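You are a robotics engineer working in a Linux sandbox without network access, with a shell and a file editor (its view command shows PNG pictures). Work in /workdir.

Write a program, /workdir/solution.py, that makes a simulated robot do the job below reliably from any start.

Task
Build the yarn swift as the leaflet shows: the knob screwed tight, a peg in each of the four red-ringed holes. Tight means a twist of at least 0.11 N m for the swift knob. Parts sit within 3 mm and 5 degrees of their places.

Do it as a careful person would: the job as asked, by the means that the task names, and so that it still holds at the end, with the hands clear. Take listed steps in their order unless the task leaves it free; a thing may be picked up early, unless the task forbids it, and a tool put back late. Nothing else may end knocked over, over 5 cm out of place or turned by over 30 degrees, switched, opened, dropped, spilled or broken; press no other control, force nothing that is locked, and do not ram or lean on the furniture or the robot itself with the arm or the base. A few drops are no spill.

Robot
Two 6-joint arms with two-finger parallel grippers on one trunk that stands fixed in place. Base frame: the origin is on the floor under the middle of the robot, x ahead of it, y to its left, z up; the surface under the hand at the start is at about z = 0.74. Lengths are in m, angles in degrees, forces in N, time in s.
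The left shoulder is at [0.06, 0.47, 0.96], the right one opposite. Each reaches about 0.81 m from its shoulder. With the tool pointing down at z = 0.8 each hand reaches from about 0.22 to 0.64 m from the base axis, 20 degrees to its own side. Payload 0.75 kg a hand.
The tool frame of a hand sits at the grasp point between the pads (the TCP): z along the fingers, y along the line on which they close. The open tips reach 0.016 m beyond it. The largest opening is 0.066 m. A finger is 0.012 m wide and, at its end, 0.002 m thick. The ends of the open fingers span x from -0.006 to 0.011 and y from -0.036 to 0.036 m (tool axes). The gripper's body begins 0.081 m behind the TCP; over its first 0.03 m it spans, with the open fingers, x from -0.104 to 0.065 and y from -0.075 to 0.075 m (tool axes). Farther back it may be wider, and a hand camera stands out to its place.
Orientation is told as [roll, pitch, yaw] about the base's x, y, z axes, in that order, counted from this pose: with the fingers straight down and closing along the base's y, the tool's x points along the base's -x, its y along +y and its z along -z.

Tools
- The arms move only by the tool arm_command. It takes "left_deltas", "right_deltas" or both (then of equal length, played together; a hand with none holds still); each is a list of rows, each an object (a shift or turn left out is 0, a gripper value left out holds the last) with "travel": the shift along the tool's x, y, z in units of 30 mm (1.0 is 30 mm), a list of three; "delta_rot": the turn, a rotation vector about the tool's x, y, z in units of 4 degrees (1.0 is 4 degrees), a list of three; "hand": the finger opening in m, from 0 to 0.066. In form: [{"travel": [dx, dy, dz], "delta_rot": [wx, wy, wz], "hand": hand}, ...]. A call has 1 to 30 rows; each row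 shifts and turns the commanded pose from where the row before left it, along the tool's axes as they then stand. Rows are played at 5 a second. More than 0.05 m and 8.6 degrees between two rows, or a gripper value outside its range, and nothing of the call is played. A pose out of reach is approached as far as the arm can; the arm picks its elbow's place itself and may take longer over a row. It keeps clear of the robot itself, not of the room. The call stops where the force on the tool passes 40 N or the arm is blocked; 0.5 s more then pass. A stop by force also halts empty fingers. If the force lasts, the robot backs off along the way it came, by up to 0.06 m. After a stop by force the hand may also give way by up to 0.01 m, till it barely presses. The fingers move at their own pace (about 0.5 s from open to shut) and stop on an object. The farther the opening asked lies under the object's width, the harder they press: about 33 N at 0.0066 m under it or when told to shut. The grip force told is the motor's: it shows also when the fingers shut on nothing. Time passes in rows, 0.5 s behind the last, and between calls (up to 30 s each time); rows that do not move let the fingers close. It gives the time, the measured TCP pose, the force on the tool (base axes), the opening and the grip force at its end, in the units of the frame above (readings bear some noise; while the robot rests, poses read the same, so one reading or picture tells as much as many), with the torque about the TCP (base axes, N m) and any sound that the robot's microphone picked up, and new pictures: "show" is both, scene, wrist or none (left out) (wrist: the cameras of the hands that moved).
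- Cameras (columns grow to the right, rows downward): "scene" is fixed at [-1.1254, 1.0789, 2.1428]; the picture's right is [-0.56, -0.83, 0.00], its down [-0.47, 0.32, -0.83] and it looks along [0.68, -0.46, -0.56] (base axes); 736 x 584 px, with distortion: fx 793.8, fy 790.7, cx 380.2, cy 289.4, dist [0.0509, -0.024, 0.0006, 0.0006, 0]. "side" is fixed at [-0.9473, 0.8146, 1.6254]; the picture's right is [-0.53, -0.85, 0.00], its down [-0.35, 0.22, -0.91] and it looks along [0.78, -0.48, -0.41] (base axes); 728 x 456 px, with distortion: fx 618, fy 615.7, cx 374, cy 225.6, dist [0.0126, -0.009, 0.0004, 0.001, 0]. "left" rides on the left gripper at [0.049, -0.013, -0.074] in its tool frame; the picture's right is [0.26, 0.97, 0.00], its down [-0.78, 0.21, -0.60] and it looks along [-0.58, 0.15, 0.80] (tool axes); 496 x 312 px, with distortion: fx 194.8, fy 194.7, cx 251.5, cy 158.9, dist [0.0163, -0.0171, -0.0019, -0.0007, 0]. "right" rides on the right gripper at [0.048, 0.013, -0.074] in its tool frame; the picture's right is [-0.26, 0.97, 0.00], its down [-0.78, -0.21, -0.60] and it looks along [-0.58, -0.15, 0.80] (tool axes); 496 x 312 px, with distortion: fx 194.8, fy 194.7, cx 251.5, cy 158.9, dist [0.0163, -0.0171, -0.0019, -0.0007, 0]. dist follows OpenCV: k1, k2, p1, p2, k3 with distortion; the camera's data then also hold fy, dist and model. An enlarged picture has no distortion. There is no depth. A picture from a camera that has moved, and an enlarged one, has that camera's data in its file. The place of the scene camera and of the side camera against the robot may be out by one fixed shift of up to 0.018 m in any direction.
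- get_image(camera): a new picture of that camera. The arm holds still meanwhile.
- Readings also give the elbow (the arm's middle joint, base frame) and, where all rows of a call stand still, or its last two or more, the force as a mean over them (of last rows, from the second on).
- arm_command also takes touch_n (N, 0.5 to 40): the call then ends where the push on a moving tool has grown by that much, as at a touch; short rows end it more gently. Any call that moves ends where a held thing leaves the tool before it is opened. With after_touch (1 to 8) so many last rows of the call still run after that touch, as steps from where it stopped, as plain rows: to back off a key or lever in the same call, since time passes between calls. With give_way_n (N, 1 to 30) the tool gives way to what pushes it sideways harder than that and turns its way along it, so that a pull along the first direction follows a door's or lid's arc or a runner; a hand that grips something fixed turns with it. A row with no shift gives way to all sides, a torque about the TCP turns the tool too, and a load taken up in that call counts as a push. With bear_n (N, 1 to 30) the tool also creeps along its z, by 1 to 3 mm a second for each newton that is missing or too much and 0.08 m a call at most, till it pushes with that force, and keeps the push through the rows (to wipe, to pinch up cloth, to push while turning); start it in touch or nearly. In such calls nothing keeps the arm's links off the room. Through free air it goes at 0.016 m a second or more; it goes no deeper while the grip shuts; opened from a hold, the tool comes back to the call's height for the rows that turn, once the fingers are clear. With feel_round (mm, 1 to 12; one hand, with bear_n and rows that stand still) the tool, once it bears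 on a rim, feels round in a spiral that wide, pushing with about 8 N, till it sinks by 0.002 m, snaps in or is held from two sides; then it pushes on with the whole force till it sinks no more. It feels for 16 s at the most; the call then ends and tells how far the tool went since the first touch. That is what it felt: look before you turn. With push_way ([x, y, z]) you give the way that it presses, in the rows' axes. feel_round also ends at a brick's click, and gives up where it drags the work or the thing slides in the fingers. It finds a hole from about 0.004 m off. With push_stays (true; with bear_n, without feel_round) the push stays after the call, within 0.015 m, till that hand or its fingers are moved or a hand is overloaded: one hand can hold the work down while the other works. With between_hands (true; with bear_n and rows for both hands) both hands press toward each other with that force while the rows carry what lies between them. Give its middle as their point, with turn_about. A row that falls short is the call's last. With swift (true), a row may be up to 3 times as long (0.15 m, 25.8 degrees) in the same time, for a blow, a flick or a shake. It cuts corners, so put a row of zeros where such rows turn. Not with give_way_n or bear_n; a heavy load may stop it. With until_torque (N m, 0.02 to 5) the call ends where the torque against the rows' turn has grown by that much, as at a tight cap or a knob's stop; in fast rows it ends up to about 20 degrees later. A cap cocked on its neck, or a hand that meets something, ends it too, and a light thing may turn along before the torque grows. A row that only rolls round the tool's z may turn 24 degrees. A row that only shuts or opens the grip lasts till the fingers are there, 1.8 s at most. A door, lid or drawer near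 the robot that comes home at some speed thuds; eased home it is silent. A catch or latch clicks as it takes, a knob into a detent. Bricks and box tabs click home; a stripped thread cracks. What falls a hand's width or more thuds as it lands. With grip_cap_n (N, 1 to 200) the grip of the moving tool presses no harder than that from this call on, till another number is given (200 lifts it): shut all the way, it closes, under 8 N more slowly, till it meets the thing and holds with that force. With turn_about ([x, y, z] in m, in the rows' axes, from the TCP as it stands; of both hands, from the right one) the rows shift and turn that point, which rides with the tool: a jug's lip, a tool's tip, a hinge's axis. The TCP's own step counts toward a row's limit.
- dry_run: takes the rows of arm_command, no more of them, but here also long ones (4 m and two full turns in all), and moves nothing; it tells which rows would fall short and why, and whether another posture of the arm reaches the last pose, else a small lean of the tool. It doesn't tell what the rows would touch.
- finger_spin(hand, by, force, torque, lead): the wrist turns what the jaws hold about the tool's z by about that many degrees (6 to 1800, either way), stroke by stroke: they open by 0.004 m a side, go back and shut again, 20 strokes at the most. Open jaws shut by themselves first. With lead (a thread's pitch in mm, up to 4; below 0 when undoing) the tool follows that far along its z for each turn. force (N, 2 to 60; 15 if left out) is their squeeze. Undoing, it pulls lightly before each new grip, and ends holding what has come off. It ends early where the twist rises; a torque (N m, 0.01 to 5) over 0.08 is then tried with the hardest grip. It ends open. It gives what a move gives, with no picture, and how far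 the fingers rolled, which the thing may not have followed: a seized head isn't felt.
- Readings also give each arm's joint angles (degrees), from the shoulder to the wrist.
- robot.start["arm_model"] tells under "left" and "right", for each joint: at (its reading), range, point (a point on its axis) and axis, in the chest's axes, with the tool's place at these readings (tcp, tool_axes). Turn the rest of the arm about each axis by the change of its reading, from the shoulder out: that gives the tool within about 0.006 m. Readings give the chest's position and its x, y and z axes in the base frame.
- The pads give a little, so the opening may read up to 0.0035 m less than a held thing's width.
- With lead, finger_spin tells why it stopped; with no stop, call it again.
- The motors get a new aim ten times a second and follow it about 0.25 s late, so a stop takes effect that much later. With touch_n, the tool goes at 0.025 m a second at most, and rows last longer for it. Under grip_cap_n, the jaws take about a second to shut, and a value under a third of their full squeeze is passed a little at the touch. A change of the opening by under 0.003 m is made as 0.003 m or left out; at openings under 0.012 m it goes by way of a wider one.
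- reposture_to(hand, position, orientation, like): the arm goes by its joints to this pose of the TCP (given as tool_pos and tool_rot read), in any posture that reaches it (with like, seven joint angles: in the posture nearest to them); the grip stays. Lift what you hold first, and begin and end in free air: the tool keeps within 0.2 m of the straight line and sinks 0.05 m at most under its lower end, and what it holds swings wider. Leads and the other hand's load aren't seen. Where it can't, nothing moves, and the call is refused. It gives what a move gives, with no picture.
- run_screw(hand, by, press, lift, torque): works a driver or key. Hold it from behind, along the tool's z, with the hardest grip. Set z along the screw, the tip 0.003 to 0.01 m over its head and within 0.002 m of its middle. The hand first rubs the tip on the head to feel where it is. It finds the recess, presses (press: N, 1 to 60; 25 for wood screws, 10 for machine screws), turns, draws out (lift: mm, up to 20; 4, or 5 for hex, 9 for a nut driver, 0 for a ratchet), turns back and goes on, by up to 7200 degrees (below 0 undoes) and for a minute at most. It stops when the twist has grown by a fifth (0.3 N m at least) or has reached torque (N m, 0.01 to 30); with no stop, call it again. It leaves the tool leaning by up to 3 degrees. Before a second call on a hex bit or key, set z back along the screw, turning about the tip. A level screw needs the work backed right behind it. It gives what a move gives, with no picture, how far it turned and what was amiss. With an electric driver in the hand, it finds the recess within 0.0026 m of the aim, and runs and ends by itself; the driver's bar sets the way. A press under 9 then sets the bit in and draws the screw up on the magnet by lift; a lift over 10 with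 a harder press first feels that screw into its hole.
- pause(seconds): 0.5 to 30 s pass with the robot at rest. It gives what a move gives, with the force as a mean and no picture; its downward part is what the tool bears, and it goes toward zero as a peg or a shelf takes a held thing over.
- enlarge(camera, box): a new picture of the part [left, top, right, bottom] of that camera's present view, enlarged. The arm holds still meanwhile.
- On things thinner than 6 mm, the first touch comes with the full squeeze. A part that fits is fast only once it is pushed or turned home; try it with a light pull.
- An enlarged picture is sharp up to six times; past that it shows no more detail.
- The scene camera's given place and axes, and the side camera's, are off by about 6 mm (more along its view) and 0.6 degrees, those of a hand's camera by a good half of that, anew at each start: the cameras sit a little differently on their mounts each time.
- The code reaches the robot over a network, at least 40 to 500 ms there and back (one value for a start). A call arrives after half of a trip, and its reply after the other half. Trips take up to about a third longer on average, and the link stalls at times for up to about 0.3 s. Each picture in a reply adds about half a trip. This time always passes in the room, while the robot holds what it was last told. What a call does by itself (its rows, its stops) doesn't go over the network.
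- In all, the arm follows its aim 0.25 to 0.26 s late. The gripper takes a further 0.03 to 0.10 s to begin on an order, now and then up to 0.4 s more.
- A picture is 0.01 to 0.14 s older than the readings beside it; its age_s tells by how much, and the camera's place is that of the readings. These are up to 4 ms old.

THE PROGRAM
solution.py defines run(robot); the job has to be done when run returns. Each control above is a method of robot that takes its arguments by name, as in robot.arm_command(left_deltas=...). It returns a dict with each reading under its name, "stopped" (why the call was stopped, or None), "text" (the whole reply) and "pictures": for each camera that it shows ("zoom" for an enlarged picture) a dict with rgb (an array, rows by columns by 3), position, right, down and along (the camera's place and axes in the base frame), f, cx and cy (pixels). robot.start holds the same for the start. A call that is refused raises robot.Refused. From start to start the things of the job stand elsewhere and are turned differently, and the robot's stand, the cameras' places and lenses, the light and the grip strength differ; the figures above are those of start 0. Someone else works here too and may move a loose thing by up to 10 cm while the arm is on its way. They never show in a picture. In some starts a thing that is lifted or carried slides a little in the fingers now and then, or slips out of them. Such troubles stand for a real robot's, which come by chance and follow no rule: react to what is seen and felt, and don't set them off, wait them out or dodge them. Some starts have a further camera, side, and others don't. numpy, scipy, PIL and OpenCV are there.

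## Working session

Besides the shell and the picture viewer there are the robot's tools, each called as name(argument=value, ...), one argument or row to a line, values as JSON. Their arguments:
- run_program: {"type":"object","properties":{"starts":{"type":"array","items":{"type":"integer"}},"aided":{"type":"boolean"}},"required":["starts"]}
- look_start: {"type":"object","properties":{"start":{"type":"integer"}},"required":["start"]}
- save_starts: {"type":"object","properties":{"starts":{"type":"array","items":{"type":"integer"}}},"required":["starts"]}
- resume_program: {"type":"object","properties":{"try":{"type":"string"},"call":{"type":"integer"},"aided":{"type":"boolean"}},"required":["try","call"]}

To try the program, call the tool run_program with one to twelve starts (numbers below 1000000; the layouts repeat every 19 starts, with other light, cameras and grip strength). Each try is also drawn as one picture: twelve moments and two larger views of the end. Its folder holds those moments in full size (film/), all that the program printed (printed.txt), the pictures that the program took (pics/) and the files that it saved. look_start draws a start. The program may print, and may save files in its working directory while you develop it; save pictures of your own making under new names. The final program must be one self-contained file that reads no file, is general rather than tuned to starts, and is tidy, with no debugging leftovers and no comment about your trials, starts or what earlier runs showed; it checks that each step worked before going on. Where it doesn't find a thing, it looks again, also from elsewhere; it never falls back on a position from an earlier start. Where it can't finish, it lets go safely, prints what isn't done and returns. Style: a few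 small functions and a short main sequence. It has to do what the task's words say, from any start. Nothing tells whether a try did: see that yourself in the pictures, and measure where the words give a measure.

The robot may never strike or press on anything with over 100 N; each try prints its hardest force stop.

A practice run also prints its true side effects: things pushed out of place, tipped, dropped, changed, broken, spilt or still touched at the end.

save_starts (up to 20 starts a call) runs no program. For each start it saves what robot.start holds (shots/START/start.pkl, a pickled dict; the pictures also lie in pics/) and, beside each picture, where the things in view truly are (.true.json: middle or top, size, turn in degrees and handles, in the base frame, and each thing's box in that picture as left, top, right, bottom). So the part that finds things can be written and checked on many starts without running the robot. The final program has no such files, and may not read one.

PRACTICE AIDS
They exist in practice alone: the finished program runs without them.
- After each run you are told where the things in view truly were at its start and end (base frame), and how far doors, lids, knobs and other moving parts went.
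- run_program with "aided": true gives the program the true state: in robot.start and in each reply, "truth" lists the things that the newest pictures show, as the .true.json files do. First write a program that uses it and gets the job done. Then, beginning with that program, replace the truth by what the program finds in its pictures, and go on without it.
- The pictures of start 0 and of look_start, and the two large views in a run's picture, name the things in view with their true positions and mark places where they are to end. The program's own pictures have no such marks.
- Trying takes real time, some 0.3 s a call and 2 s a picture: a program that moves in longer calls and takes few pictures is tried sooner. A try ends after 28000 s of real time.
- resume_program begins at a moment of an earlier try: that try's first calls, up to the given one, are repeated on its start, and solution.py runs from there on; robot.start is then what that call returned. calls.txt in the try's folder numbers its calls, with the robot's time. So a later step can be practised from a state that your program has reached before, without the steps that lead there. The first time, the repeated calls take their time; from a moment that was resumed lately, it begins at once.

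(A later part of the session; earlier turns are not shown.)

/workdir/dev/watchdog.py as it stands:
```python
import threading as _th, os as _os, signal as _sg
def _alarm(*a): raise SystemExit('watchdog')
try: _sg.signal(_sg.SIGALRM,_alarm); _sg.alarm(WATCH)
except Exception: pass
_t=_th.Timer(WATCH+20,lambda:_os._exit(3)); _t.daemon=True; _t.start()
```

```bash
cd /workdir && cat dev/main.py
```

```text
# ----------------------------------------------------------------- finding

WORK = upright((0.421, -0.03, BENCH), 55 * DEG)     # where both hands reach and the swift turns clear of everything
LEGS, ARMS, TIP = 0.022, 0.042, 0.07                # heights: top of the legs, bottom of the arms, spindle's tip
RACK = [upright((x, -0.035, 0.01)) for x in (-0.09, -0.03, 0.03, 0.09)]     # the pegs' places in their tray
LOOKOUTS = {'left': [(0.5, 0.33, -105), (0.5, 0.44, -105), (0.44, 0.2, -105), (0.44, 0.3, -20),
                     (0.42, 0.05, -105), (0.42, 0.05, -20)],
            'right': [(0.44, -0.29, 100), (0.44, -0.19, 100), (0.44, -0.39, 100), (0.44, -0.25, 15),
                      (0.44, -0.03, 100), (0.44, -0.03, 15)]}


def sight_foot(arm, view, poses, shifts, step):
    score, T = view.search(FOOT, poses, shifts, step)
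    T, share = view.fit(FOOT, T, (0.02, 0.02, 0.02, 0.1, 0.1, 0.1), (12, 8, 6, 4, 3, 2, 2), by_colour=True)
    if score > 0.42 and share > 0.5:
        arm.sightings.append((view.joints, np.linalg.inv(view.camera) @ T))
        arm.calibrate()
        return True


def survey(arm):
    """Finds the foot and calibrates the arm on it, looking from many sides."""
    arm.sightings, arm.offsets, arm.mount = [], np.zeros(6), arm.told_mount
    for point in WORK[:3, 3] + [(0, 0.04, 0), (0.1, 0.1, 0), (-0.07, 0.13, 0), (0.12, -0.05, 0)]:
        if sight_foot(arm, arm.look_at(point, 0.34), turns(upright(point), range(0, 90, 5)), grid(0.18, 0.012), 0.012):
            break
    else:
        raise Trouble('the foot is not in sight')
    for distance, swing, lean in ((0.26, 0, 0), (0.2, 60, 0), (0.28, 90, 15), (0.19, 0, 0),
                                  (0.2, -60, 0), (0.28, -90, 15), (0.3, -30, 25), (0.19, 20, 28)):
        view = arm.look_at(arm.foot[:3, 3], distance, swing * DEG, lean * DEG)
        sight_foot(arm, view, turns(arm.foot, range(-9, 10, 3)), grid(0.04, 0.008), 0.008)
    if len(arm.sightings) < 7:
        raise Trouble('the foot has gone out of sight')


def locate_foot(arm, view, span=0.02, turn=3, covered=False):
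    """Where the foot stands. It counts as unmoved unless another place fits the picture clearly better."""
    found = view.search(FOOT, turns(arm.foot, range(-turn, turn + 1, 3)), grid(span, 0.004), 0.005)[1]
    kept, moved = (view.fit(FOOT, T, (slack, slack, 1e-4, 1e-3, 1e-3, 0.05), by_colour=True)
                   for T, slack in ((arm.foot, 0.0004), (found, 0.0004 + span)))
    T, share = moved if moved[1] > max(kept[1] + 0.1, 0.3) else kept
    if share < 0.2 and not covered:
        raise Trouble('the foot is not where it was')
    arm.foot = upright((*T[:2, 3], BENCH), heading(T))
    return arm.foot


def locate(view, shape, near, span=0.012, turn=0, height=0.003):
    """Where a part stands that is known to within `span` metres, `turn` degrees and `height` metres."""
    T = view.search(shape, turns(near, np.arange(-turn, turn + 0.1, 0.5)), grid(span, 0.002), 0.002, by_colour=False)[1]
    T, share = max((view.fit(shape, T @ frame((x, 0, 0)), (0.005, 0.005, height, 0.002, 0.002, 0.02))
                    for x in (0, 0.004, -0.004, 0.008, -0.008)), key=lambda fit: fit[1])
    if share < (0.25 if shape is SWIFT else 0.5):
        raise Trouble(f'the {shape.name} is not where it was')
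    return upright(T[:3, 3], heading(T))


def scan(arm):
    """Pictures of the arm's side of the bench, from one lookout after another."""
    for x, y, yaw in LOOKOUTS[arm.side]:
        point = np.array([x, y, BENCH])
        yield point, arm.look_at(point, 0.37, arm.bearing(point) - yaw * DEG)


def find(arm, shape, swift=None):
    """Looks for a loose part, anywhere but on the swift, and makes sure of it from close by."""
    for point, view in scan(arm):
        if swift is not None:
            view.hide_part(SWIFT, swift, 0.008)
        middle = upright(point + (0, 0, 0.004))
        if shape in (PALE, DARK):
            score, T = view.search(shape, turns(middle, range(-90, 90, 2)), grid(0.18, 0.008), 0.006)
            shifts = grid(0.012, 0.002, 0.08) @ T[:3, :3].T
            T = view.search(shape, turns(T, np.arange(-3, 3.1, 0.5)), shifts, 0.002, by_colour=False)[1]
        else:
            score, T = view.search(shape, [frame(shift) @ middle for shift in grid(0.16, 0.08)], grid(0.04, 0.003), 0.0035)
        if score > (0.78 if shape is KNOB else 0.5):
            with suppress(Trouble):
                close = 0.2 if shape in (PALE, DARK) else 0.28
                return locate(arm.look_at(T[:3, 3], close), shape, T, 0.016, 2 * (shape in (PALE, DARK)))
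    raise Trouble(f'the {shape.name} is not in sight')


def find_tray(arm):
    """The peg tray, with its rack on the side of negative y."""
    for point, view in scan(arm):
        score, T = view.search(TRAY, turns(upright(point), range(-90, 90, 4)), grid(0.2, 0.008), 0.008)
        T = view.fit(TRAY, T, (0.01, 0.01, 0.0002, 0.001, 0.001, 0.1), (8, 6, 4, 3), by_colour=True)[0]
        if score > 0.55:
            T = upright(T[:3, 3], heading(T))
            return min(turns(T, (0, 180)), key=lambda T: view.colour(grey, place(T, grid(0, 0.005, 0.1) + RACK[0][:3, 3] * (0, 1, 2))))
    raise Trouble('the peg tray is not in sight')


def locate_swift(arm, near):
    """The crossed arms, heading along the end of the pale one that is nearest to the heading of `near`."""
    view = arm.look_at(near[:3, 3], 0.33)
    T = view.search(SWIFT, turns(near, range(0, 90, 2)), grid(0.024, 0.004), 0.004, by_colour=False)[1]
    T = locate(view, SWIFT, T, 0.006, 2, 0.0002)
    T = max(turns(T, (0, 90)), key=lambda T: view.colour(blond, place(T, grid(0, 0.005, 0.1) + (0, 0, 0.016))))
    view.hide_part(SWIFT, T, 0.003)
    arm.foot = upright((*T[:2, 3], BENCH), heading(T))     # legs that do not show lie under the arms
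    locate_foot(arm, view, 0.002, 45, covered=True)
    return facing(T, heading(near), np.pi)


def locate_peg(view, near):
    """A peg in the rack, by its head against the grey tray."""
    score, T = view.search(SEATED_PEG, [near], grid(0.008, 0.002), 0.002)
    T = view.fit(SEATED_PEG, T, (0.005, 0.005, 1e-4, 1e-3, 1e-3, 1e-3), by_colour=True)[0]
    if score < 0.33 or np.linalg.norm(between(near, T)[:2]) > 0.007:
        raise Trouble('the peg is not in its place in the rack')
    return upright(T[:3, 3], heading(near))


def locate_ring(view, near, span):
    score, T = view.search(RING, [near], grid(span, 0.001), 0.0012)
    if score < 0.1:
        raise Trouble('the red ring is not in sight')
    return T


def in_hand(arm):
    """Takes a picture and finds in it how the part lies in the hand; the part is then left out of the view."""
    view, shape = arm.look(), arm.load
    pads, before = view.tool @ frame((0.004, 0, 0.01)), view.tool @ arm.held
    poses = [pads @ frame(turn=(0, angle * DEG, 0)) @ np.linalg.inv(pads) @ before
             for angle in np.arange(-shape.sway, shape.sway + 1, 1.5)]
    slides = grid(0.005, 0.00125, 0.0075)[:, [1, 2, 0]] + (0, 0, 0.0075)
    T = view.search(shape, poses, slides @ view.tool[:3, :3].T, 0.001, by_colour=False)[1]
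    slack = np.array((0.004, 0.002, 0.003, 0.005, 0.0005 + 0.002 * shape.sway, 0.005))
    kept = view.fit(shape, before, slack / 8, (5, 3, 2, 2))
    moved = max((view.fit(shape, start, slack, (5, 3, 2, 2)) for start in (before, T)), key=lambda fit: fit[1])
    T, share = moved if moved[1] - kept[1] > min(60 * np.linalg.norm((moved[0] - kept[0])[:3, 3]), 0.2) else kept
    if share < 0.25:
        raise Trouble(f'the {shape.name} does not sit right in the hand')
    view.hide_part(shape, T, 0.0005)
    arm.held = np.linalg.inv(view.tool) @ T
    return view


# ---------------------------------------------------------------- handling

# The hand from its tips up, in the tool's frame: from what z on it spans which x, and how far y goes beyond the pads.
HAND_STEPS = np.array([(0.018, -0.007, 0.011, 0.005), (0.0, -0.014, 0.014, 0.013), (-0.016, -0.02, 0.02, 0.02),
                       (-0.035, -0.03, 0.03, 0.03), (-0.063, 0.0, 0.067, 0.01), (-0.081, -0.04, 0.04, 0.052),
                       (-0.105, -0.104, 0.067, 0.052)])


def rim(length, width, height):
    """Points along the upper edges of a box."""
    points = grid(width, 0.004, length - width)
    return points[(np.abs(points) > (length - 0.003, width - 0.003, 1)).any(axis=1)] + (0, 0, height)


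def obstacles(foot, tray, pegs, swift=None):
    """Points on the things that the hand has to keep clear of, the robot's own deck among them."""
    peg = np.vstack([ring(0.009, z, count=12) for z in np.arange(0.106, 0, -0.01)])
    parts = [rim(0.18, 0.6, z) for z in (0.78, 0.805, 0.833)] + [place(foot, leg) for leg in crossed([rim(0.14, 0.02, LEGS)])]
    parts += [place(tray, rim(0.124 + wall, 0.08 + wall, 0.024)) for wall in (0, 0.004)] + [place(tray @ T, peg) for T in pegs]
    return np.vstack(parts + [place(swift, bar) for bar in crossed([rim(0.22, 0.016, 0.016)]) if swift is not None])


def choose_grip(arm, point, yaw, opening, obstacles, leans=(0, 10, 20, 28, 36)):
    """The tool pose at `point` that keeps clear of the obstacles, leans least and heads nearest to `yaw`."""
    bottom, back, front, side = HAND_STEPS.T

    def room(T):
        x, y, z = place(np.linalg.inv(T), obstacles).T[:, :, None]
        gap = np.max([back - x, x - front, np.abs(y) - side - opening / 2, z - bottom], axis=0).min()
        return ramp(gap, -0.003, 0.006) * arm.reaches(raised(T, 0.04))

    best = max((pointing(point, arm.bearing(point) + swing * DEG, lean * DEG) for swing in range(-130, 131, 5) for lean in leans),
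               key=lambda T: np.sqrt(room(T)) - 0.04 * abs(heading(T) - yaw) - (1 + T[2, 2]))
    if not room(best):
        raise Trouble('the hand cannot get at the part')
    return best


def close_on(arm, part, grip, width, care=0.001):
    """Sinks the open hand to `grip`, a pose in the part's frame, and shuts it."""
    if arm.lower(part, np.linalg.inv(grip), mouth=0.012, care=care) > 0.008:
        raise Trouble('something is in the way of the fingers')
    arm.play([], hand=0.0)
    if abs(arm.opening() + 0.0013 - width) > 0.003:
        raise Trouble('the fingers have missed')


def lift(arm, shape, part, grip):
    close_on(arm, part, grip, shape.width)
    arm.load, arm.held, arm.origin = shape, np.linalg.inv(arm.pose()) @ part, part
    arm.held[1, 3], bite = 0, arm.held[2, 3]
    arm.rise(0.035)
    in_hand(arm)
    if shape is not PEG and arm.held[2, 3] > bite + 0.007:
        raise Trouble(f'the {shape.name} is sliding out of the fingers')


def take_round(arm, shape, part, obstacles):
    """Looks at the collar or knob once more from just above, grips it and lifts it."""
    point, opening = part[:3, 3] + (0, 0, 0.022), shape.width + 0.013
    tool = choose_grip(arm, point, arm.bearing(point), opening, obstacles)
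    part = upright(part[:3, 3], heading(tool))
    arm.travel(raised(tool, 0.06), hand=opening)
    lift(arm, shape, locate(arm.look(), shape, part, height=0.002), np.linalg.inv(part) @ tool)


def take_slat(arm, shape, off_centre):
    """Finds an arm of the swift, makes sure that its red rings face up, and lifts it."""
    slat = find(arm, shape)
    slat, grip = facing(slat, arm.bearing(slat[:3, 3]), np.pi), pointing((-off_centre, 0, 0.0195), 0, 17 * DEG)
    arm.travel(raised(slat @ grip, 0.06), hand=shape.width + 0.013)
    view, along = arm.look(), grid(0.008, 0.001, 0.04) @ slat[:3, :3].T
    if view.search(RING, [slat @ upright((0.15, 0, 0.016))], along, 0.0012)[0] < 0.25:
        raise Trouble(f'the {shape.name} lies the wrong way up')
    lift(arm, shape, locate(view, shape, slat, height=0.002), grip)


def carry(arm, goal):
    """Brings the part in the hand to `goal`.

    The long arms stay low over their tray and keep away from the leaflet; a peg goes round those that stand."""
    height, tool = 0.91, goal @ np.linalg.inv(arm.held)
    if arm.load in (PALE, DARK):
        for y in arm.pose()[1, 3], goal[1, 3]:
            height = 0.83 if y > 0.2 else 0.9
            arm.go(upright((0.41, max(y, 0.12), height - 0.02)) @ np.linalg.inv(arm.held))
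    by_way_of = [frame((0.32, -0.26, height) - tool[:3, 3]) @ tool] * (arm.load is PEG)
    arm.travel(*by_way_of, tool, height=height)


def release(arm, margin=0.015):
    arm.load = None
    arm.play([], hand=min(arm.opening() + margin, OPEN))
    arm.rise(0.05)


def put_on_spindle(arm, goal, mouth, home, sits, below=None, wiggles=6):
    """Lines the part in the hand up over the foot, and lowers it until it `sits` within a range of heights over `goal`.

    `below` is the shape and pose of what is on the spindle already and hides the foot."""
    hover = BENCH + TIP + 0.022 - goal[2, 3]
    carry(arm, raised(goal, hover + 0.008))
    for nudge in (0, -0.0015, 0.0015):
        arm.go(raised(goal, hover) @ np.linalg.inv(arm.held), step=0.012)
        view = in_hand(arm)
        if below:
            view.hide_part(*below, 0.003)
        foot = locate_foot(arm, view, covered=bool(below))
        goal = upright((*foot[:2, 3], goal[2, 3]), heading(goal))
        arm.lower(goal @ frame((nudge, 0, 0)), arm.held, mouth, wiggles=wiggles, home=home)
        in_hand(arm)
        left = between(goal, arm.pose() @ arm.held)[2]
        if sits[0] < left < sits[1]:
            return
        arm.rise(hover - left - 0.01)
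    raise Trouble(f'the {arm.load.name} does not go onto the spindle')


def press_on(arm, slat, home, wiggles):
    """Presses one arm of the swift down and level with a fingertip on either side of the spindle.

    It is wiggled until it is less than `home` too high; returns how much that is in the end."""
    below = facing(slat @ upright((0, 0, 0.012), 90 * DEG), arm.bearing(slat[:3, 3]), np.pi)
    tips = pointing((0.004, 0, 0.0165), 0)
    arm.travel(raised(below @ tips, 0.04), height=0.85, hand=0.05)
    left = arm.lower(below, np.linalg.inv(tips), mouth=0.02, care=0.001, wiggles=wiggles, home=home + 0.004) - 0.004
    arm.rise(0.03)
    return left


def square_up(arm, slat):
    """Grips an arm that is wedged askew in the notch, and works it upright."""
    slat, grip = facing(slat, arm.bearing(slat[:3, 3]), np.pi), pointing((-0.026, 0, 0.0225), 0, 10 * DEG)
    arm.travel(raised(slat @ grip, 0.05), height=0.85, hand=0.046)
    close_on(arm, slat, grip, DARK.width + 0.002)
    for width in (0.003, 0.005, 0.006):
        arm.play([arm.inverse(frame(shift) @ arm.commanded()) - arm.offsets for shift in width * WIGGLE])
        if arm.opening() < DARK.width:
            break
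    release(arm)


def slide(arm, part, goal):
    """Slides the gripped thing over the bench, from the pose `part` to `goal`."""
    held = np.linalg.inv(arm.pose()) @ part
    arm.go(raised(goal, 0.005) @ np.linalg.inv(held), step=0.008)
    for _ in range(2):
        off = between(goal, arm.pose() @ held) * (1, 1, 0, 0, 0, 1)
        arm.go(arm.commanded() @ held @ frame(-off[:3], -off[3:]) @ np.linalg.inv(held), step=0.004)


def screw_tight(arm, height):
    """Turns the gripped knob clockwise, stroke by stroke, until it holds a twist well above the one asked for."""
    for _ in range(16):
        if arm.roll(135 * DEG, 12, until_torque=0.2):
            for _ in range(12):
                arm.roll(arm.aim[5] + 3 * DEG)
                if arm.twist() > 0.25:
                    return
        arm.play([], hand=KNOB.width + 0.01)
        arm.roll(-135 * DEG)
        arm.go(raised(arm.commanded(), (height - arm.pose()[2, 3]) / 2), hand=0.0)
        if abs(arm.opening() + 0.002 - KNOB.width) > 0.003:
            raise Trouble('the knob is not on the spindle')
    raise Trouble('the knob does not get tight')


def grip_knob(arm, swift):
    seat, grip = upright(swift[:3, 3] + (0, 0, 0.018), arm.bearing(swift[:3, 3])), pointing((0, 0, 0.0215), 0)
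    arm.travel(raised(seat @ grip, 0.05), height=0.88, hand=0.048)
    close_on(arm, seat, grip, KNOB.width)


def turn_swift(arm, swift, by):
    """Turns the swift with the open fingers astride the arm along which it heads."""
    def fork(angle):
        point = place(upright(swift[:3, 3], angle), (0.11, 0, 0.021))[0]
        return arm.leaning(point, 7 * DEG) @ upright(yaw=wrap(arm.bearing(point) - angle - np.pi))

    start = heading(swift)
    arm.travel(arm.within_reach(raised(fork(start), 0.04)), hand=0.05)
    if arm.lower(fork(start) @ pointing((0, 0, 0), 0), pointing((0, 0, 0), 0), mouth=0.012, care=0.002) > 0.006:
        raise Trouble('the fingers do not get astride the arm')
    arm.play([], hand=0.034)
    arm.go(*map(fork, np.linspace(start, start + by + 0.07 * np.sign(by), 10)), step=0.008)
    release(arm)


def peg_stands(view, hole):
    """A peg in the hole hides the side of the ring that faces away from the camera."""
    T, points = locate_ring(view, hole, 0.016), ring(0.0088, 0)
    return view.colour(scarlet, place(T, points[points @ unit(view.eye(T) * (1, 1, 0)) < -0.006])) < 0.2


def put_in_ring(arm, near):
    """Puts the peg in the hand into the ringed hole near `near`. The arm of the swift gives a little under it."""
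    carry(arm, raised(near, 0.045))
    for nudge in (0, -0.0015, 0.0015, 0):
        arm.go(raised(near, 0.03) @ np.linalg.inv(arm.held), step=0.012)
        view = in_hand(arm)
        T = view.fit(RING, locate_ring(view, near, 0.03), (0.005, 0.005, 0.0002, 0.002, 0.002, 0.002), (4, 3, 2, 2))[0]
        near = upright(T[:3, 3], heading(near))
        arm.lower(near @ frame((nudge, 0, -0.018)), arm.held, 0.018, wiggles=4, home=0.006)
        view = in_hand(arm)
        shoulder = view.tool @ arm.held @ frame((0, 0, 0.014))
        off = between(shoulder, locate_ring(view, shoulder, 0.014))[:2]
        if np.linalg.norm(off) < 0.0045:
            return near
        arm.rise(0.025)
    raise Trouble('the peg does not go into its hole')


def let_go(arm):
    """Empties the hand after a trouble: what it still holds goes back to where it came from."""
    if arm.load and arm.opening() > arm.load.width - 0.005:
        with suppress(Trouble):
            if np.linalg.norm((arm.pose() @ arm.held - arm.origin)[:2, 3]) > 0.025:
                arm.rise(0.06)
                carry(arm, raised(arm.origin, 0.04))
            arm.lower(arm.origin, arm.held, mouth=0.016, wiggles=3 * (arm.load is PEG))
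    release(arm)
    arm.park()


# ------------------------------------------------------------------- steps

class Job:
    """The steps of the leaflet. Each can be begun anew after a trouble."""

    def __init__(self, robot):
        self.left, self.right = Arm(robot, 'left'), Arm(robot, 'right')
        self.swift = self.first = None      # the crossed arms, and their heading for the first peg
        self.spot = -140 * DEG              # the direction from the spindle in which the pegs are put in
        self.knob_on, self.rings_tried = False, set()

    def set_foot(self, arm, leeway=(0.005, 0.008, 6 * DEG)):
        """Slides the foot by one of its legs to the work spot."""
        survey(arm)
        for _ in range(4):
            foot = facing(arm.foot, arm.bearing(arm.foot[:3, 3]), 90 * DEG)
            goal = facing(WORK, heading(foot), 90 * DEG)
            if (np.abs([*(foot - goal)[:2, 3], heading(foot) - heading(goal)]) < leeway).all():
                return
            grips = [pointing((-0.045 - lean / 1000, 0, 0.026), 0, lean * DEG) for lean in range(0, 45, 3)]
            grip = next((g for g in grips if all(arm.reaches(raised(T @ g, 0.03)) for T in (foot, goal))), grips[-1])
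            arm.travel(raised(foot @ grip, 0.04), height=0.87, hand=OPEN)
            close_on(arm, foot, grip, 0.041, care=0.003)
            slide(arm, foot, goal)
            release(arm)
            arm.foot = goal
            locate_foot(arm, arm.look_at(WORK[:3, 3], 0.24), 0.04, 12)
        raise Trouble('the foot does not stay at the work spot')

    def fit_collar(self, arm):
        self.set_foot(arm, (0.025, 0.025, 28 * DEG))
        others = obstacles(arm.foot, find_tray(arm), RACK)
        take_round(arm, COLLAR, find(arm, COLLAR), others)
        goal = upright(arm.foot[:3, 3] + (0, 0, LEGS), arm.bearing(WORK[:3, 3]))
        put_on_spindle(arm, goal, mouth=0.038, home=0.003, sits=(-0.005, 0.0045))
        release(arm)

    def fit_pale_arm(self, arm):
        locate_foot(arm, arm.look_at(WORK[:3, 3], 0.26), 0.06, 15)
        take_slat(arm, PALE, 0.016)
        self.swift = upright(arm.foot[:3, 3] + (0, 0, ARMS), -11 * DEG)
        put_on_spindle(arm, self.swift, mouth=0.018, home=0.003, sits=(-0.005, 0.008))
        release(arm)

    def fit_dark_arm(self, arm):
        view = arm.look_at(self.swift[:3, 3], 0.25)
        self.swift = locate(view, PALE, self.swift, 0.02, 10, 0.0002)
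        view.hide_part(PALE, self.swift, 0.003)
        self.swift[:2, 3] = locate_foot(arm, view, 0.04, 12)[:2, 3]
        take_slat(arm, DARK, 0.025)
        put_on_spindle(arm, self.swift @ upright(yaw=-90 * DEG), mouth=0.016, home=0.005, sits=(-0.005, 0.012),
                       below=(PALE, self.swift), wiggles=4)
        release(arm)

    def join_arms(self, arm):
        """Presses the dark arm down until it is flush with the pale one."""
        for _ in range(3):
            self.swift = locate_swift(arm, self.swift)
            dark, level = self.swift @ upright(yaw=90 * DEG), press_on(arm, self.swift, 0.006, 3)
            if level < 0.0075 and press_on(arm, dark, level + 0.0015, 2) < level + 0.002:
                return
            square_up(arm, dark)
        raise Trouble('the arms do not sit in each other')

    def turn(self, arm, by):
        turn_swift(arm, facing(self.swift, self.spot - min(by, 0), 90 * DEG), by)
        self.swift = locate_swift(arm, self.swift @ upright(yaw=by / 2))

    def take_knob(self, arm):
        """Turns the swift's arms out of the way if need be, and picks the knob up."""
        try:
            knob = find(arm, KNOB, self.swift)
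        except Trouble:
            self.turn(arm, -45 * DEG)
            knob = find(arm, KNOB, self.swift)
        x, y = between(self.swift, knob)[:2]
        if min(abs(x), abs(y)) < 0.06 and np.hypot(x, y) < 0.28:
            self.turn(arm, wrap(np.arctan2(y, x) + 45 * DEG, 90 * DEG))
        take_round(arm, KNOB, knob, obstacles(arm.foot, find_tray(arm), RACK, self.swift))

    def fit_knob(self, arm):
        self.swift = locate_swift(arm, self.swift)
        seat = upright(self.swift[:3, 3] + (0, 0, 0.016), arm.bearing(WORK[:3, 3]))
        if not self.knob_on or arm.look().colour(coal, place(seat, ring(0.008, 0.026))) < 0.5:
            self.take_knob(arm)
            put_on_spindle(arm, seat, mouth=0.012, home=0.006, sits=(0.0025, 0.011), below=(SWIFT, self.swift), wiggles=2)
            self.knob_on, arm.load = True, None
            if arm.pose()[2, 2] > -0.995:      # a leaning hand cannot turn it
                release(arm)
        if arm.opening() > KNOB.width:
            grip_knob(arm, self.swift)
        screw_tight(arm, seat[2, 3] + 0.0235)
        self.swift[:2, 3] = arm.pose()[:2, 3]
        release(arm, OPEN)

    def centre_swift(self, arm):
        """Slides the swift back by its knob if it has wandered from where its arms turn clear of everything."""
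        self.swift = locate_swift(arm, self.swift)
        if np.linalg.norm((self.swift - WORK)[:2, 3]) > 0.009:
            grip_knob(arm, self.swift)
            slide(arm, upright(self.swift[:3, 3]), upright((*WORK[:2, 3], self.swift[2, 3])))
            release(arm)
            self.swift[:2, 3] = WORK[:2, 3]
            self.swift = locate_swift(arm, self.swift)

    def bring_ring(self, arm, number):
        """Turns a ring to the one spot where the pegs are put in, with the arms over the foot's legs."""
        self.centre_swift(arm)
        self.spot = heading(facing(arm.foot, self.spot, 90 * DEG))
        if self.first is None:
            self.first = heading(facing(arm.foot, heading(self.swift), 90 * DEG))
        for tries in range(6):
            by = wrap(heading(facing(arm.foot, self.first - number * 90 * DEG, 90 * DEG)) - heading(self.swift))
            if abs(by) < (1 + tries / 2 if number == 3 else 8) * DEG:
                return facing(self.swift, self.spot, 90 * DEG) @ upright((0.15, 0, 0.016), np.pi)
            self.turn(arm, np.clip(by, -95 * DEG, 45 * DEG))
        raise Trouble('the swift does not turn')

    def take_peg(self, arm, number):
        """Takes a peg from the first place in the rack that has one."""
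        tray = find_tray(arm)
        for k in np.roll(range(4), -number):
            peg, others = tray @ RACK[k], obstacles(arm.foot, tray, RACK[k + 1:])
            tool = choose_grip(arm, peg[:3, 3] + (0, 0, 0.06), heading(tray) + 90 * DEG, 0.032, others, (15,))
            arm.travel(raised(tool, 0.085), hand=0.032)
            with suppress(Trouble):
                peg = locate_peg(arm.look(), upright(peg[:3, 3], heading(tool)))
                break
        else:
            raise Trouble('no peg is left in the rack')
        lift(arm, PEG, peg, pointing((0, 0, 0.06), 0, 15 * DEG))

    def fit_peg(self, arm, number):
        hole = self.bring_ring(arm, number)
        if number in self.rings_tried and peg_stands(arm.look_at(hole[:3, 3], 0.22, 0, 15 * DEG), hole):
            return
        self.take_peg(arm, number)
        self.rings_tried.add(number)
        hole = put_in_ring(arm, hole)
        release(arm)
        if not peg_stands(arm.look(), hole):
            raise Trouble('the peg does not stand in its hole')

    def attempt(self, arm, step, *arguments):
        """Does one step with one arm, the other parked; after a trouble it lets go and begins the step anew."""
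        for _ in range(6):
            try:
                (self.right if arm is self.left else self.left).park()
                if arm.aim is None:
                    arm.park()
                arm.reposture(arm.aim)
                step(arm, *arguments)
                return True
            except Trouble as trouble:
                print(f'Trouble: {trouble}.')
                with suppress(Trouble):
                    let_go(arm)
        return False


def run(robot):
    job = Job(robot)
    steps = [('foot', job.left, job.set_foot), ('collar', job.right, job.fit_collar),
             ('pale arm', job.left, job.fit_pale_arm), ('dark arm', job.left, job.fit_dark_arm),
             ('joint', job.right, job.join_arms), ('knob', job.right, job.fit_knob)]
    steps += [(f'peg {k + 1}', job.right, job.fit_peg, k) for k in range(4)]
    for k, (name, *step) in enumerate(steps):
        if not job.attempt(*step):
            print('Not done:', ', '.join(name for name, *_ in steps[k:]))
            break
    for arm in (job.left, job.right):
        with suppress(Trouble):
            arm.park()
```

```bash
cd /workdir && cat dev/off.py dev/ov.py dev/logs.py dev/ed.py; python3 dev/ov.py 034_start81 | head -60; ls dev
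```

```text
"""offline helpers"""
import sys,pickle,json,glob,os; sys.path.insert(0,'/workdir/dev')
exec(open('/workdir/dev/core.py').read())
from sheet import sheet
from lay import things
np.set_printoptions(precision=2,suppress=True,linewidth=220)
def mm(T): return np.round(T[:3,3]*1000,1)
def desc(T): return f'{mm(T)} yaw {heading(T) / DEG:.1f} tilt {np.degrees(T[:2, 2] * np.sign(T[2, 2])).round(1)}'
def view_of(d):
    K=d['lens']; v=View(dict(rgb=d['rgb'],f=K[0,0],fy=K[1,1],cx=K[0,2],cy=K[1,2],dist=np.zeros(5)),d['joints'],d['tool'],d['camera'],d.get('bench')); v.d=d; [v.hide(place(v.tool,f)) for f in fingers(d['opening'])]; return v
def pics(run): return pickle.load(open(f'/workdir/runs/{run}/pics.pkl','rb'))
def draw(v,shape,T,scale=2,col=(0,255,0),im=None,step=0.002,found=False):
    if im is None: im=cv2.resize(v.rgb.astype(np.uint8),None,fx=scale,fy=scale,interpolation=cv2.INTER_CUBIC)
    U=v.pixels(place(T,shape.outline((np.linalg.inv(T)@v.camera)[:3,3],step)[0]))
    for us,c in ((U,col),)+(((v.edges(shape,T,2)[1],(255,0,255)),) if found else ()):
        for u in us:
            if np.abs(u).max()<1500: cv2.circle(im,tuple(np.round(((u+0.5)*scale-0.5)*16).astype(int).tolist()),10,c,-1,cv2.LINE_AA,4)
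    return im
def masked(v):
    im=v.rgb.copy(); cs,_=cv2.findContours(v.free,cv2.RETR_LIST,cv2.CHAIN_APPROX_NONE); cv2.drawContours(im,cs,-1,(255,0,0),1); return im
def tpose(t): return upright((*t['centre'][:2],t['foot_top_z'][0]),t.get('yaw',0)*DEG)
def crop(im,u,w,h,scale=2):
    x,y=((np.array(u)+0.5)*scale).astype(int); im=cv2.copyMakeBorder(im,h,h,w,w,0); return im[y+h//2:y+h//2+h,x+w//2:x+w//2+w].copy()
SH={s.name:s for s in (FOOT,COLLAR,PALE,DARK,KNOB,PEG,RING,SWIFT,TRAY)}
def overlay(d,scale=4,size=(480,400),at=None):
    v=view_of(d); im=cv2.resize((255*(v.rgb/255.)**0.75).astype(np.uint8),None,fx=scale,fy=scale,interpolation=cv2.INTER_CUBIC); c=at
    for k in ('held','lying'):
        if k in d:
            n,T,_=d[k]; im=draw(v,SH[n],T,scale,im=im,step=0.003); c=v.pixels(place(T,[0,0,0.01]))[0] if c is None else c
    if 'goal' in d:
        for u in v.pixels(place(d['goal'],ring(0.0045,0,count=16))): cv2.circle(im,tuple(((u+.5)*scale-.5).round().astype(int).tolist()),1,(255,0,0),-1)
    return crop(im,(250,120) if c is None else c,*size,scale)
exec(open('/workdir/dev/off.py').read())
if len(sys.argv)<3:
    P=pics(sys.argv[1]); print(' '.join(f"{i}:{p['tag']}{'H' if 'held' in p else ''}{'L' if 'lying' in p else ''}{'G' if 'goal' in p else ''}" for i,p in enumerate(P) if p['tag']!='foot'))
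else:
    ims=[];tags=[]; sc=float(os.environ.get('S',4))
    for run,idx in zip(sys.argv[1::2],sys.argv[2::2]):
        P=pics(run)
        for i in eval(idx): ims.append(overlay(P[i],sc,(440,360))); tags.append(f"{run[4:]} {i} {P[i]['tag']}")
    sheet(ims,'/workdir/pics/sheet.png',size=(440,360),tags=tags)
"""build a logging copy of the clean source: python3 dev/logs.py secs [extra dev files] -> solution.py"""
import sys
src=open('/workdir/dev/core.py').read()+open('/workdir/dev/tools.py').read()+open('/workdir/dev/main.py').read()
BEFORE=[
("if score > 0.42 and share","log('foot', round(score, 2), round(share, 2), desc(T))"),
("if len(arm.sightings) < 7","log('CAL', arm.side, desc(arm.foot), np.degrees(arm.offsets), mm(np.linalg.inv(arm.told_mount) @ arm.mount), round(arm.cost, 1), len(arm.sightings))"),
("if solved.cost > 50","self.cost = solved.cost"),
("if share < 0.2 and not covered","log('foot at', round(kept[1], 2), round(moved[1], 2), desc(T), mm(T) - mm(arm.foot)); PICS[-1]['lying'] = (FOOT.name, T, arm.foot)"),
("if share < (0.25 if shape is SWIFT","log('lying', shape.name, round(share, 2), desc(T)); PICS[-1]['lying'] = (shape.name, T, near)"),
("if score > (0.78 if shape is KNOB","log('find', shape.name, round(score, 2), desc(T)); PICS[-1]['lying'] = (shape.name, T, T)"),
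("if score > 0.55","log('tray', round(score, 2), desc(T)); PICS[-1]['lying'] = (TRAY.name, T, T)"),
("if score < 0.33","log('racked', round(score, 2), between(near, T)[:2] * 1000); PICS[-1]['lying'] = (PEG.name, T, near)"),
("if score < 0.1:","log('ring', round(score, 2), desc(T)); PICS[-1]['lying'] = (RING.name, T, near)"),
("if share < 0.25:","d = between(before, T); log('held', shape.name, round(share, 2), d[:3] * 1000, np.degrees(d[3:]), mm(np.linalg.inv(view.tool) @ T)); PICS[-1]['held'] = (shape.name, T, before)"),
("if view.search(RING, [slat","log('face', round(view.search(RING, [slat @ upright((0.15, 0, 0.016))], along, 0.0012)[0], 2)); PICS[-1]['lying'] = (shape.name, slat, slat)"),
("if not room(best)","log('grip', desc(best), round(room(best) * 9 - 3, 1))"),
("arm.lower(goal @ frame((nudge","PICS[-1]['goal'] = goal"),
("if sits[0] < left","log('SEAT', arm.load.name, 'nudge', nudge, 'left', round(left * 1000, 1), 'off', between(goal, arm.pose() @ arm.held)[:2] * 1000, 'F', arm.push())"),
("arm.rise(0.03)\n","log('PRESS', round(left * 1000, 1), arm.push())"),
("if arm.opening() < DARK.width:","log('SQUARE', arm.opening())"),
("if arm.twist() > 0.25","log('creep', arm.twist())"),
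("arm.lower(near @ frame((nudge","PICS[-1]['goal'] = near"),
("if np.linalg.norm(off) < 0.0045","log('SEAT peg', nudge, 'off', off * 1000, 'F', arm.push(), desc(near))"),
("if abs(by) < (","log('by', round(by / DEG, 1))"),
("print(f'Trouble","log('TROUBLE', trouble, arm.reply['t'])"),
("if not job.attempt","log('==', name, job.left.reply['t'], job.right.reply['t'], round(time.time() - T0)); TAG[0] = name"),
]
for anchor,line in BEFORE:
    assert src.count(anchor)==1,(anchor,src.count(anchor))
    i=src.rindex('\n',0,src.index(anchor))+1; rest=src[i:]; ind=len(rest)-len(rest.lstrip(' '))
    src=src[:i]+' '*ind+line+'\n'+src[i:]
extra=''.join(open(f'/workdir/dev/{f}.py').read() for f in sys.argv[2:])
open('/workdir/solution.py','w').write(f'WATCH={sys.argv[1]}\n'+open('/workdir/dev/watchdog.py').read()+src+extra+open('/workdir/dev/tail.py').read())
import re
c=open('/workdir/dev/core.py').read(); m=open('/workdir/dev/main.py').read()
def sub(s,a,b):
    assert s.count(a)==1,(s.count(a),a); return s.replace(a,b)
def func(s,name,new):
    assert s.count(name)==1,name
    i=s.index(name); ind=len(s[:i])-len(s[:i].rstrip(' '))
    j=re.compile(r'\n\n+ {0,%d}\S'%ind).search(s+'\n\nX',i)
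    return s[:i]+new.strip()+s[j.start():]
def save(): open('/workdir/dev/core.py','w').write(c); open('/workdir/dev/main.py','w').write(m)
10:collar 11:collar 12:collar 13:collar 14:collar 15:collar 16:collar 17:collar 18:collar 19:collarL 20:collarL 21:collarL 22:collarL 23:collarL 24:collarL 25:collarL 26:collar 27:collar 28:collar 29:collar 30:collar 31:collar 32:collar 33:collar 34:collar 35:collarL 36:collarL 37:collarL 38:collarL 39:collarL 40:collarL 41:collarL 42:collar 43:collar 44:collar 45:collar 46:collar 47:collar 48:collar 49:collar 50:collar 51:collarL 52:collarL 53:collarL 54:collarL 55:collarL 56:collarL 57:collarL 58:collar 59:collar 60:collar 61:collar 62:collar 63:collar 64:collar 65:collar 66:collar 67:collarL 68:collarL 69:collarL 70:collarL 71:collarL 72:collarL 73:collarL 74:collar 75:collar 76:collar 77:collar 78:collar 79:collar 80:collar 81:collar 82:collar 83:collarL 84:collarL 85:collarL 86:collarL 87:collarL 88:collarL 89:collarL 90:collar 91:collar 92:collar 93:collar 94:collar 95:collar 96:collar 97:collar 98:collar 99:collarL 100:collarL 101:collarL 102:collarL 103:collarL 104:collarL 105:collarL
an1.py
an10.py
an11.py
an2.py
an3.py
an4.py
an5.py
an6.py
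an7.py
an8.py
an9.py
build.sh
core.py
core_v1.py
core_v2.py
core_v3.py
core_v5.py
core_v7.py
core_v9.py
ed.py
fits006.pkl
head0.py
head1.py
kin.py
lay.py
logs.py
main.py
main_v2.py
main_v3.py
main_v5.py
main_v7.py
main_v9.py
mock.py
mock2.py
mock3.py
off.py
ov.py
sheet.py
show.py
st.py
state.py
sum.sh
t1.py
t10.py
t11.py
t12.py
t13.py
t14.py
t15.py
t16.py
t17.py
t2.py
t20.py
t21.py
t22.py
t23.py
t24.py
t3.py
t4.py
t5.py
t6.py
t7.py
t8.py
t9.py
tail.py
tools.py
vis0.py
watchdog.py
x1.py
x10.py
x2.py
x3.py
x4.py
x5.py
x6.py
x7.py
x8.py
x9.py
```

```bash
cd /workdir; ls shots | head -100; ls runs | wc -l
```

```text
0
1
10
11
12
13
14
15
16
17
18
2
3
4
5
6
7
8
9
139
```

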